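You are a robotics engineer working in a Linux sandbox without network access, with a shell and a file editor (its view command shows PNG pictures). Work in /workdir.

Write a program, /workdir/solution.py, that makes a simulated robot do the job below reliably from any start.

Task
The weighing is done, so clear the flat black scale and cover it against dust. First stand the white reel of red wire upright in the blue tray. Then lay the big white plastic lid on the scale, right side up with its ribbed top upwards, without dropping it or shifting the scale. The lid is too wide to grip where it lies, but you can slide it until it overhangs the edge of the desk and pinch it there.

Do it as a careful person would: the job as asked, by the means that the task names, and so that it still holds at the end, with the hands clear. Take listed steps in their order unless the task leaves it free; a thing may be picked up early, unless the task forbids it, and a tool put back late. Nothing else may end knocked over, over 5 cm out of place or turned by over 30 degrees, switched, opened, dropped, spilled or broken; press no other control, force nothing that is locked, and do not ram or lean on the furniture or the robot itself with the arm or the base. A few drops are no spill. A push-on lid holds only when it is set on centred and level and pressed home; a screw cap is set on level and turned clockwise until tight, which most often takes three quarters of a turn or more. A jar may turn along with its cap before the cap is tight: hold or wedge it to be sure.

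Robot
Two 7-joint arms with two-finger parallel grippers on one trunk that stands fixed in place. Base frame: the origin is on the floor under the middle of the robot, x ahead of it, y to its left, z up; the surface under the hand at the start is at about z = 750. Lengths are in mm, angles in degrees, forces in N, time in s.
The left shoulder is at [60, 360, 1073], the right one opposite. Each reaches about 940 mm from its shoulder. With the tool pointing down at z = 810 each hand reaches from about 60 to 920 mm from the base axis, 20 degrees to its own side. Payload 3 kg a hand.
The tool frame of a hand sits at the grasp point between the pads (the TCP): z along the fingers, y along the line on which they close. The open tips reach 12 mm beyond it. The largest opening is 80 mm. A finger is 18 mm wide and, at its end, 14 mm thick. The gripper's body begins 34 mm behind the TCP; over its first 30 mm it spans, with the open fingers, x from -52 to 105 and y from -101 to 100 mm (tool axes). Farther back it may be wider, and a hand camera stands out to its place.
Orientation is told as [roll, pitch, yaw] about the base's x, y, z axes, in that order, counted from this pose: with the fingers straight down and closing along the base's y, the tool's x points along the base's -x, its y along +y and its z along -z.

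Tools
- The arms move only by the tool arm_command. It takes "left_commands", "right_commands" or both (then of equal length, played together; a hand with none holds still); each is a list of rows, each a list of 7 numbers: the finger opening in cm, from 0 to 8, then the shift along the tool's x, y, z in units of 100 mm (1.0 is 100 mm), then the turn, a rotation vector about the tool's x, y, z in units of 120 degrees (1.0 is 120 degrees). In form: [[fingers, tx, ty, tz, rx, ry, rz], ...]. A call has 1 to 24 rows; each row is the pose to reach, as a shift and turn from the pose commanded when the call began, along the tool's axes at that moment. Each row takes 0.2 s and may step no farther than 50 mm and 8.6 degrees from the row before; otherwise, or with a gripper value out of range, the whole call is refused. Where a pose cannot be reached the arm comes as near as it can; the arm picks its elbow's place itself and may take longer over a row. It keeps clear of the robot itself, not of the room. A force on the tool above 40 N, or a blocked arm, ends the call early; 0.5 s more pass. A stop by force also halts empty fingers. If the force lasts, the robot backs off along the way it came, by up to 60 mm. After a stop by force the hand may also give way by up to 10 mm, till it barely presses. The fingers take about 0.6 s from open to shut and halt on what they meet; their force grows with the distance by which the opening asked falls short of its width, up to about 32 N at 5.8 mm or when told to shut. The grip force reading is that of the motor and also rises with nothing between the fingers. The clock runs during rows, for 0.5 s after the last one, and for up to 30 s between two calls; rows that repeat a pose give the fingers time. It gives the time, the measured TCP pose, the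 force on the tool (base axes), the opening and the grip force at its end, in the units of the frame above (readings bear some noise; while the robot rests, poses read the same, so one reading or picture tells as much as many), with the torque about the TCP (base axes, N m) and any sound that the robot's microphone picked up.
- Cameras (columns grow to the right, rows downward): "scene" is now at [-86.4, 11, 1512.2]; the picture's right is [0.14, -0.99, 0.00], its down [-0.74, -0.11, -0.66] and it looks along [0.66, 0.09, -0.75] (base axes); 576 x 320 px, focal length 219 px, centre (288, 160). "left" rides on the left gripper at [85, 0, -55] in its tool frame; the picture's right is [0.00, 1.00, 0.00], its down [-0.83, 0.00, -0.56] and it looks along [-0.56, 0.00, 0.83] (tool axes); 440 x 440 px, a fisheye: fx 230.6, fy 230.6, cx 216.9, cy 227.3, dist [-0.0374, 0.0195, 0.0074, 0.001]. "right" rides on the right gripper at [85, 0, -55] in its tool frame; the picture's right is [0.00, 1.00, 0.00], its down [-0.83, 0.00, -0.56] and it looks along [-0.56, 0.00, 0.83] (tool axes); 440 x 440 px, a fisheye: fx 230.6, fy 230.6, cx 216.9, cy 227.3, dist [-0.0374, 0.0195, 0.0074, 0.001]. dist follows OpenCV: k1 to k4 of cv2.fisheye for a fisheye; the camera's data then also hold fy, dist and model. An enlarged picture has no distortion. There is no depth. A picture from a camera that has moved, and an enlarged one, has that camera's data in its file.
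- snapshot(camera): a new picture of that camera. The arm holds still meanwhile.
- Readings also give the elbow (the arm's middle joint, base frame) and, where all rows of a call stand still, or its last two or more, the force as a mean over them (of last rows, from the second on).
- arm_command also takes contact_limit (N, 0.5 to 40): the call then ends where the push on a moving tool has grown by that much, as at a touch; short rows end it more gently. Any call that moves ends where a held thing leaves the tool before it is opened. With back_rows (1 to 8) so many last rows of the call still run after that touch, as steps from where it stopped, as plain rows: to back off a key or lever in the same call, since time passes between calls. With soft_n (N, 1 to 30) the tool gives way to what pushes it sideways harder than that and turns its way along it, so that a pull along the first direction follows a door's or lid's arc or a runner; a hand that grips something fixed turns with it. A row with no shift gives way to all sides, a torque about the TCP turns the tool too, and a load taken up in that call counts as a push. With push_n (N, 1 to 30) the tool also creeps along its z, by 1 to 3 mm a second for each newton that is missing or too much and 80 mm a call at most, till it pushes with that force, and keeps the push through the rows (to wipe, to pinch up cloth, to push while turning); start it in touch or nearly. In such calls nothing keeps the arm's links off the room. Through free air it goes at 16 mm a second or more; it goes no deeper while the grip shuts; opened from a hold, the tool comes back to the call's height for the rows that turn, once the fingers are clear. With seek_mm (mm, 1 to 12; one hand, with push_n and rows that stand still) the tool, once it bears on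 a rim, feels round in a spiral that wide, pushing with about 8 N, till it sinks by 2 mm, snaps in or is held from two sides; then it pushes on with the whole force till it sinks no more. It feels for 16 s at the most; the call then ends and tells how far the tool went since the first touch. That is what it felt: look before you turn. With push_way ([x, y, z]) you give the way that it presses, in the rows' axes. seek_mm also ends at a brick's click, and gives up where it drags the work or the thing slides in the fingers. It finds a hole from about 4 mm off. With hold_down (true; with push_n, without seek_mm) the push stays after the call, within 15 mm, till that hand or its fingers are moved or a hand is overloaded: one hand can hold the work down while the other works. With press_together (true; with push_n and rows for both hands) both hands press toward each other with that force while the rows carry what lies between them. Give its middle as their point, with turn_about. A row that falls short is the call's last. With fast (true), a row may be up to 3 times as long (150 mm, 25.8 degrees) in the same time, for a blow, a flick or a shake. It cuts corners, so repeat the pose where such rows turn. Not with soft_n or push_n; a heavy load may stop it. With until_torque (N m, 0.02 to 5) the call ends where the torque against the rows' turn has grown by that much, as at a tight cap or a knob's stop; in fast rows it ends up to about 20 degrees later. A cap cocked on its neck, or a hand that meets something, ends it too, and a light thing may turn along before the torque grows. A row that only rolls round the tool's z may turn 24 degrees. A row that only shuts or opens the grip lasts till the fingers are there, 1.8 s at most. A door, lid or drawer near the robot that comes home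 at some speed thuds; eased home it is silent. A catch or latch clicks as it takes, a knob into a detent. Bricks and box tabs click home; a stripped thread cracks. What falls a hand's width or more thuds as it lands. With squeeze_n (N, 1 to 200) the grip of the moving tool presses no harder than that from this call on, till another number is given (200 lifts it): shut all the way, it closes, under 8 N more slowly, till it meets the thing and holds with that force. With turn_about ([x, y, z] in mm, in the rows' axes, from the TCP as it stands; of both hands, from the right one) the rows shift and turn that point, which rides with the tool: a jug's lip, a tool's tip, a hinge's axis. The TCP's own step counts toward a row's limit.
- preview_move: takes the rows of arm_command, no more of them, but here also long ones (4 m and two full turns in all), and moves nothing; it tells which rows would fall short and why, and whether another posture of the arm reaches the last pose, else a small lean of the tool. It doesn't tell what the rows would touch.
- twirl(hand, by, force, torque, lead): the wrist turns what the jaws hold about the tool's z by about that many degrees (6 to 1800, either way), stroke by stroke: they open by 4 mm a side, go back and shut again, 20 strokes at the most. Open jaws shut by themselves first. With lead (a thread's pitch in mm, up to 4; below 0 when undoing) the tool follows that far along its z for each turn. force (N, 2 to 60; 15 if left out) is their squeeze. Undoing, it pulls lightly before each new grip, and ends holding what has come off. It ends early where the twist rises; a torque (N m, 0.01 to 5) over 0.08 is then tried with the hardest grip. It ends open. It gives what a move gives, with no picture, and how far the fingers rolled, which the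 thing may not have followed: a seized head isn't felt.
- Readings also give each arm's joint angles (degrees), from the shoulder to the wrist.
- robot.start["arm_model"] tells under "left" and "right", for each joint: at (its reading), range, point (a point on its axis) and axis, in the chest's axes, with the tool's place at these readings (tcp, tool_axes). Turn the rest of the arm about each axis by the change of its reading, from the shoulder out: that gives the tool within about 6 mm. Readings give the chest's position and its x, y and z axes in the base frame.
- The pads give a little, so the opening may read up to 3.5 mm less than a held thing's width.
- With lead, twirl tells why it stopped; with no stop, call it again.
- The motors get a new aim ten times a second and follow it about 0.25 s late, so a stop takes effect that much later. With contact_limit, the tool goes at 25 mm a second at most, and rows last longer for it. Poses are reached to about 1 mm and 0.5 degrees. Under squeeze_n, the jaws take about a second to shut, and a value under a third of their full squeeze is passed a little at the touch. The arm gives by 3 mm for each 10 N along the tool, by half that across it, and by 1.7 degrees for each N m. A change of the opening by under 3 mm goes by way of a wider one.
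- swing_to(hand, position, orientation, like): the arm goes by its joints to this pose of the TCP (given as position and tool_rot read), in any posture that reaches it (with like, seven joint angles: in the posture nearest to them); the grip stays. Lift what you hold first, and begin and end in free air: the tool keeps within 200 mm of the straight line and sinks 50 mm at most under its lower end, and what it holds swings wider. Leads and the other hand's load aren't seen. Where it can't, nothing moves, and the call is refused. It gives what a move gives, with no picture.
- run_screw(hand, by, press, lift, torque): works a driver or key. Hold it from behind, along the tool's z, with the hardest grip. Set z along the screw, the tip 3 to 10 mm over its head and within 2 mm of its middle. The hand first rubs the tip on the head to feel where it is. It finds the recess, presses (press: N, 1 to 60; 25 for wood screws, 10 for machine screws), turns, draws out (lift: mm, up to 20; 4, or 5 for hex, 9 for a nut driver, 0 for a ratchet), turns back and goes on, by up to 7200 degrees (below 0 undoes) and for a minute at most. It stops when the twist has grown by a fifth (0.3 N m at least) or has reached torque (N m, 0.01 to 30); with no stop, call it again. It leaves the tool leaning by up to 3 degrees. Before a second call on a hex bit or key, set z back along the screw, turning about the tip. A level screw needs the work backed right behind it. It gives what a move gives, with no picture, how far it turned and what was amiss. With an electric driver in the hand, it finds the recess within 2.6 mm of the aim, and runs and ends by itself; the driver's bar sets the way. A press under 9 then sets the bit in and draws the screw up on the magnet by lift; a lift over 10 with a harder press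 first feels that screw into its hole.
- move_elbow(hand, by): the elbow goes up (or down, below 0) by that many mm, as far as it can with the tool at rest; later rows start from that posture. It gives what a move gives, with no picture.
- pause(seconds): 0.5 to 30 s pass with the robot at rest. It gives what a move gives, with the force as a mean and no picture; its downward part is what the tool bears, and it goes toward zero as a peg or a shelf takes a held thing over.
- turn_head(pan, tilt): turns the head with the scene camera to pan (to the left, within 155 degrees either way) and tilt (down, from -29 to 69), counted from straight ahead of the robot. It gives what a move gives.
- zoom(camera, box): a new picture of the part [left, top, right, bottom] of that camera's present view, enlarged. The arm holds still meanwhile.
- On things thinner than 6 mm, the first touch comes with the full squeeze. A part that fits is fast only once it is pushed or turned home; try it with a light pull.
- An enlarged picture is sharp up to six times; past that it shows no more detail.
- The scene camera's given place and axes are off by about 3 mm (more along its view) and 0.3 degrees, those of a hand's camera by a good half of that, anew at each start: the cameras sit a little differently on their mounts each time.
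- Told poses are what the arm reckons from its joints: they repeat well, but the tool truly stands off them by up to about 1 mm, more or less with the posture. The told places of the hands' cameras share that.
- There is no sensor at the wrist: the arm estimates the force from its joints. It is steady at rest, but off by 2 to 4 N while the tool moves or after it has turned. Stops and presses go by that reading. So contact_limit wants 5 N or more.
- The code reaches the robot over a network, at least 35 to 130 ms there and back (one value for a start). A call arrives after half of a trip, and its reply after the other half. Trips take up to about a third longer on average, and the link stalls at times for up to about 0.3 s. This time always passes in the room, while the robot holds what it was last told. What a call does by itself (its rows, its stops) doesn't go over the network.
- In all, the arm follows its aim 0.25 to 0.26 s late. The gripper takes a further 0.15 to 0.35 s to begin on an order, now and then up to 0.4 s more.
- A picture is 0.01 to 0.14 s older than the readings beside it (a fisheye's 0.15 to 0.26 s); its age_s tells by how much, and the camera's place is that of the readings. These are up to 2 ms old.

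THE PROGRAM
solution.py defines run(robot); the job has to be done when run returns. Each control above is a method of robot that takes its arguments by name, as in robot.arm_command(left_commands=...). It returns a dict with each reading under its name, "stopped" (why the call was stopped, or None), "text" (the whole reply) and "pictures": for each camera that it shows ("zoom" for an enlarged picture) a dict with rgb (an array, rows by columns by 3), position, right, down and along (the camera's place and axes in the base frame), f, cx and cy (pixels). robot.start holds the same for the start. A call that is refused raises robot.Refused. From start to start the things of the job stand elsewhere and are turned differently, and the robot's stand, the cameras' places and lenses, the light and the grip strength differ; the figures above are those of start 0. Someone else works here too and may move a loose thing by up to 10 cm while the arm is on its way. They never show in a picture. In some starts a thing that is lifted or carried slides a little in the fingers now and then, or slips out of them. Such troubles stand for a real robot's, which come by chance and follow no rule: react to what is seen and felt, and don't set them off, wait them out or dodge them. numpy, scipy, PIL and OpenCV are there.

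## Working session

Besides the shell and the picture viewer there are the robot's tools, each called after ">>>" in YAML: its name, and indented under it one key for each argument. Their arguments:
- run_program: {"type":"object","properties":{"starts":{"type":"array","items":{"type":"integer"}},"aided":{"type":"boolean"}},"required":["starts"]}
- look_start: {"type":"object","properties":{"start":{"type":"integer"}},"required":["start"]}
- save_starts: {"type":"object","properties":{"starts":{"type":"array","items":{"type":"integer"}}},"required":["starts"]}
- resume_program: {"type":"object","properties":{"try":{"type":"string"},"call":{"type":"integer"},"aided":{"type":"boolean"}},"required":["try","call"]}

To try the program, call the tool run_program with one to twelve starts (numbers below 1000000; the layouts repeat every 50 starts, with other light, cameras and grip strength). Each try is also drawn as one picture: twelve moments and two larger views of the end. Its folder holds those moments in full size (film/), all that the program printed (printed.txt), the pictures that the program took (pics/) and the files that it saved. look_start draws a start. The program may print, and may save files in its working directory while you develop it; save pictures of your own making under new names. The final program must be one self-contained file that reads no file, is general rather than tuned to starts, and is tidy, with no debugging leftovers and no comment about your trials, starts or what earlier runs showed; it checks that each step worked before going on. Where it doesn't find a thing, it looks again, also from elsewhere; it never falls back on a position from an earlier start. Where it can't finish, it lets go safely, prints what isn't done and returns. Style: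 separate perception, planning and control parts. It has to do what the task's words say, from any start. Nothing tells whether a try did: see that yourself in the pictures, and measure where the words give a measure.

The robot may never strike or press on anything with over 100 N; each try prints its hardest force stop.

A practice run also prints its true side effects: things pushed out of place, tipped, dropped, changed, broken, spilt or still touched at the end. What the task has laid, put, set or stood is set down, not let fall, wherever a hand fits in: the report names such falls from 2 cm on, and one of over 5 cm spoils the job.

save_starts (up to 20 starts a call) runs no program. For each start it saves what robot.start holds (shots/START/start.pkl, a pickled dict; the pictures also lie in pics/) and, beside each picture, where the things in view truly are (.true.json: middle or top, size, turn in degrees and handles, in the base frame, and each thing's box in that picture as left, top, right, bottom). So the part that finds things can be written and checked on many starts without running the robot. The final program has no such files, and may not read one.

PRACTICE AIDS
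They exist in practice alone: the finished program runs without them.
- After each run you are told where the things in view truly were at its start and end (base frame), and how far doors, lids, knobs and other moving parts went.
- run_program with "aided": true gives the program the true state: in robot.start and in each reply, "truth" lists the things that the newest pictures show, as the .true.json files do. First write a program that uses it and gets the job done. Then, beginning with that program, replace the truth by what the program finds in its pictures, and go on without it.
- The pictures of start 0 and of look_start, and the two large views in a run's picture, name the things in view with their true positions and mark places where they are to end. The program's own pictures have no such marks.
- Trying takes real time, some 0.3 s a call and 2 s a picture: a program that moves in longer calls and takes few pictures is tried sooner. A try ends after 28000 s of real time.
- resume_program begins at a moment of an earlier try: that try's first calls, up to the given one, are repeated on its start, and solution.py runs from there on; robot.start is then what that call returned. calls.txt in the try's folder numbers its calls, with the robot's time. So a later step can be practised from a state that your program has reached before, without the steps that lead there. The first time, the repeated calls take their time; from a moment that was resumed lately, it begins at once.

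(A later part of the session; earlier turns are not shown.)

View /workdir/runs/067_start43/film.png

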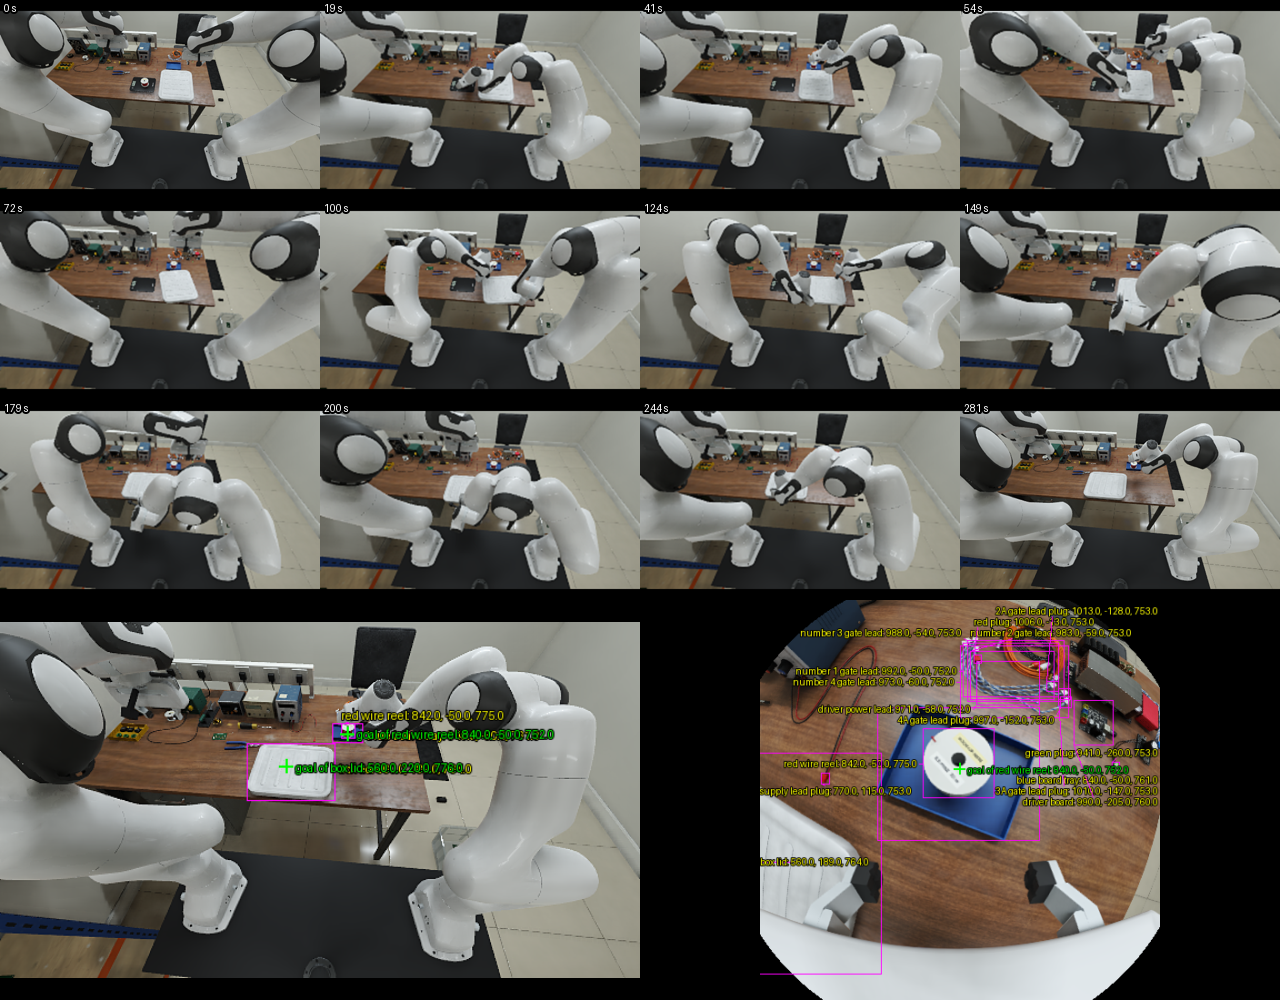

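View /workdir/runs/067_start45/film.png

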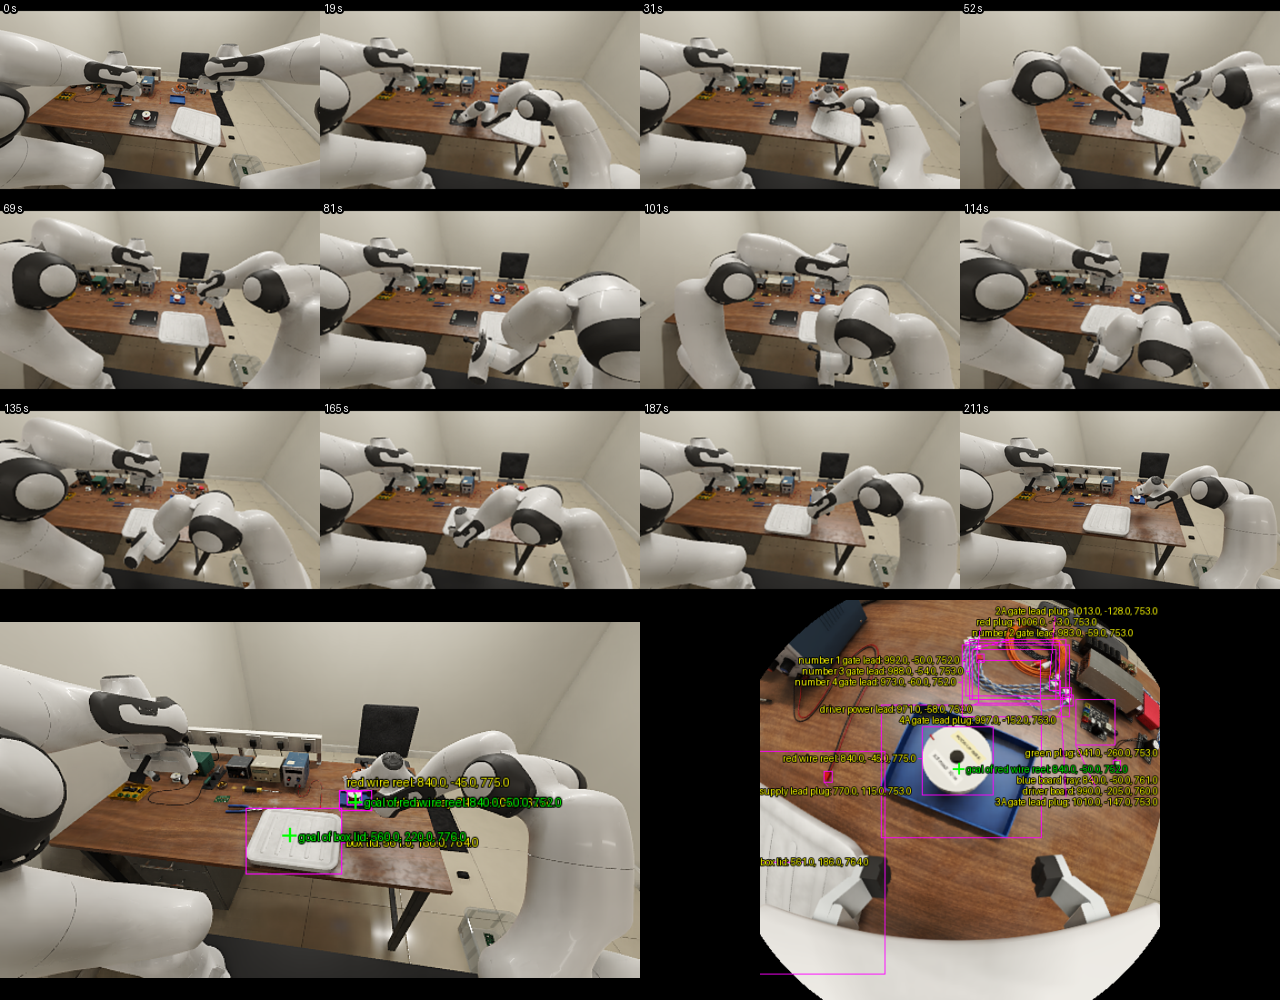

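```bash
cd /workdir && python - <<'E'
from PIL import Image, ImageDraw
import glob
S=[40,41,42,44,46,47,48,49]
W,H=640,356
sheet=Image.new('RGB',(2*W,4*H))
for i,s in enumerate(S):
    f=sorted(glob.glob(f'runs/067_start{s}/film/11_*.png'))[0]
    im=Image.open(f).convert('RGB')
    w,h=im.size
    im=im.crop((int(w*.2),int(h*.2),int(w*.8),int(h*.8))).resize((W,H),Image.LANCZOS)
    ImageDraw.Draw(im).text((6,6),f'start {s}',fill=(255,255,0))
    sheet.paste(im,((i%2)*W,(i//2)*H))
sheet.save('dev/ends067.png')
E
cmp solution.py runs/067_start49/solution.py && echo "solution.py is the file that was run"
```

```text
solution.py is the file that was run
```

View /workdir/dev/ends067.png

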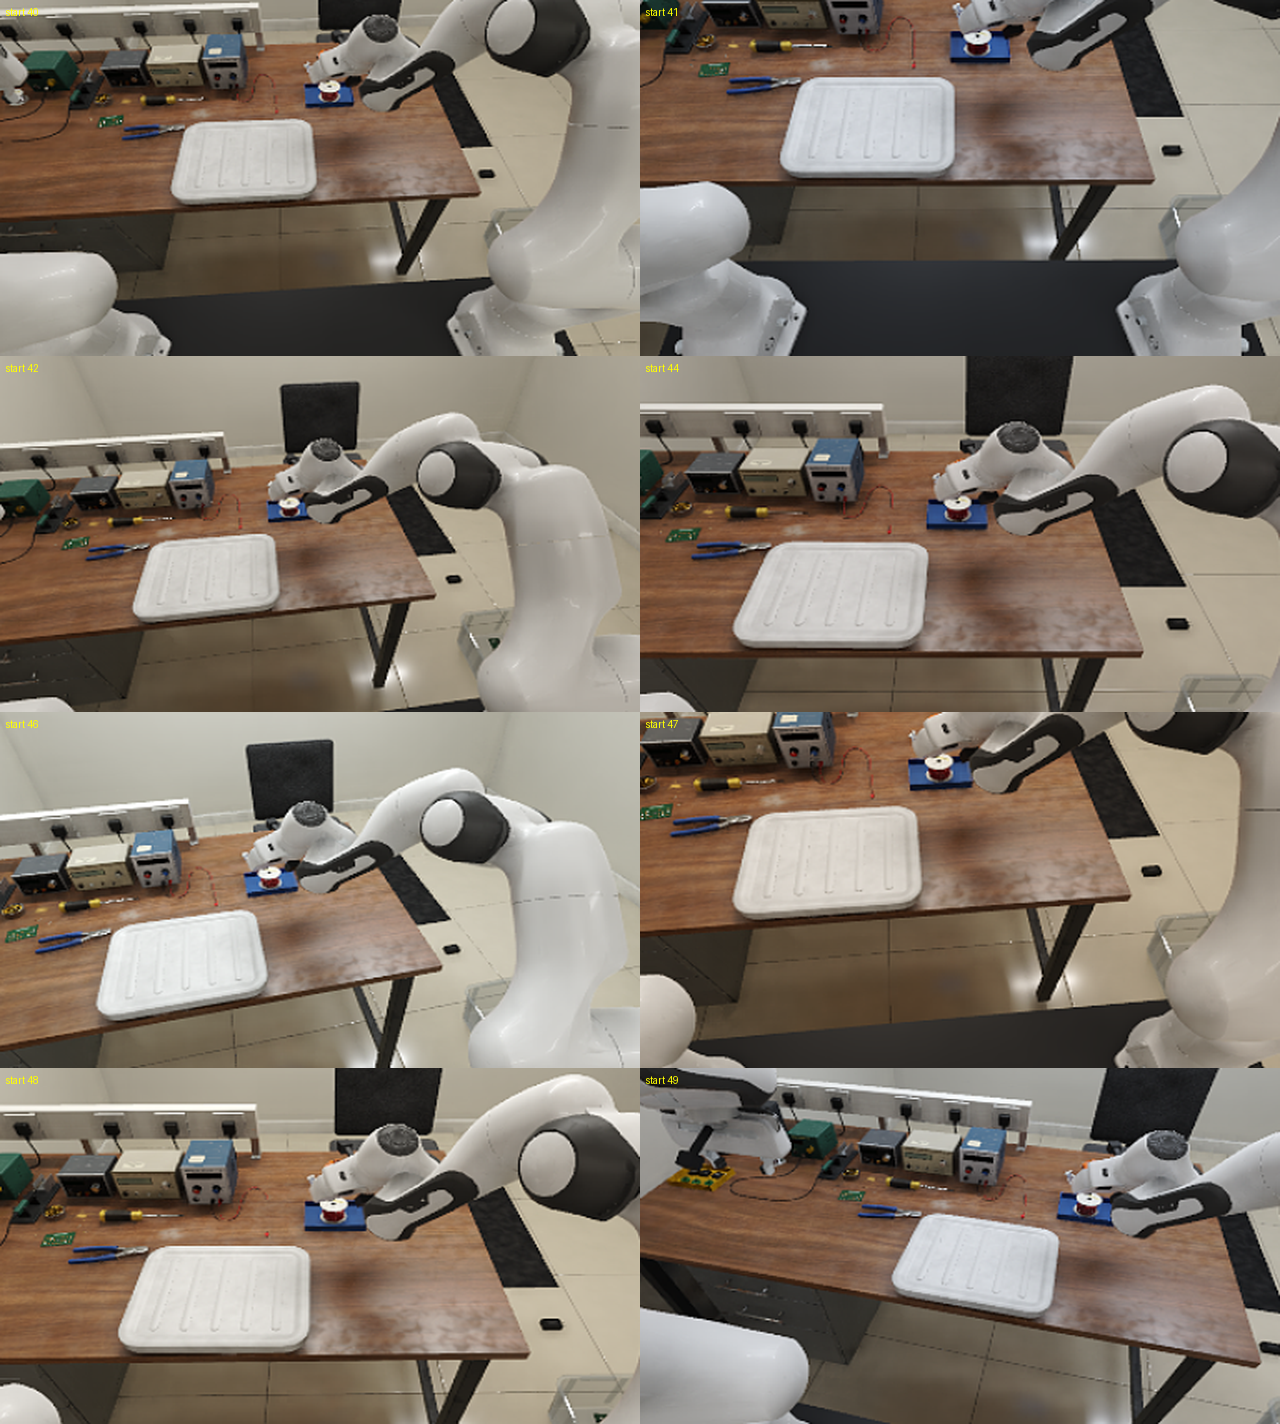

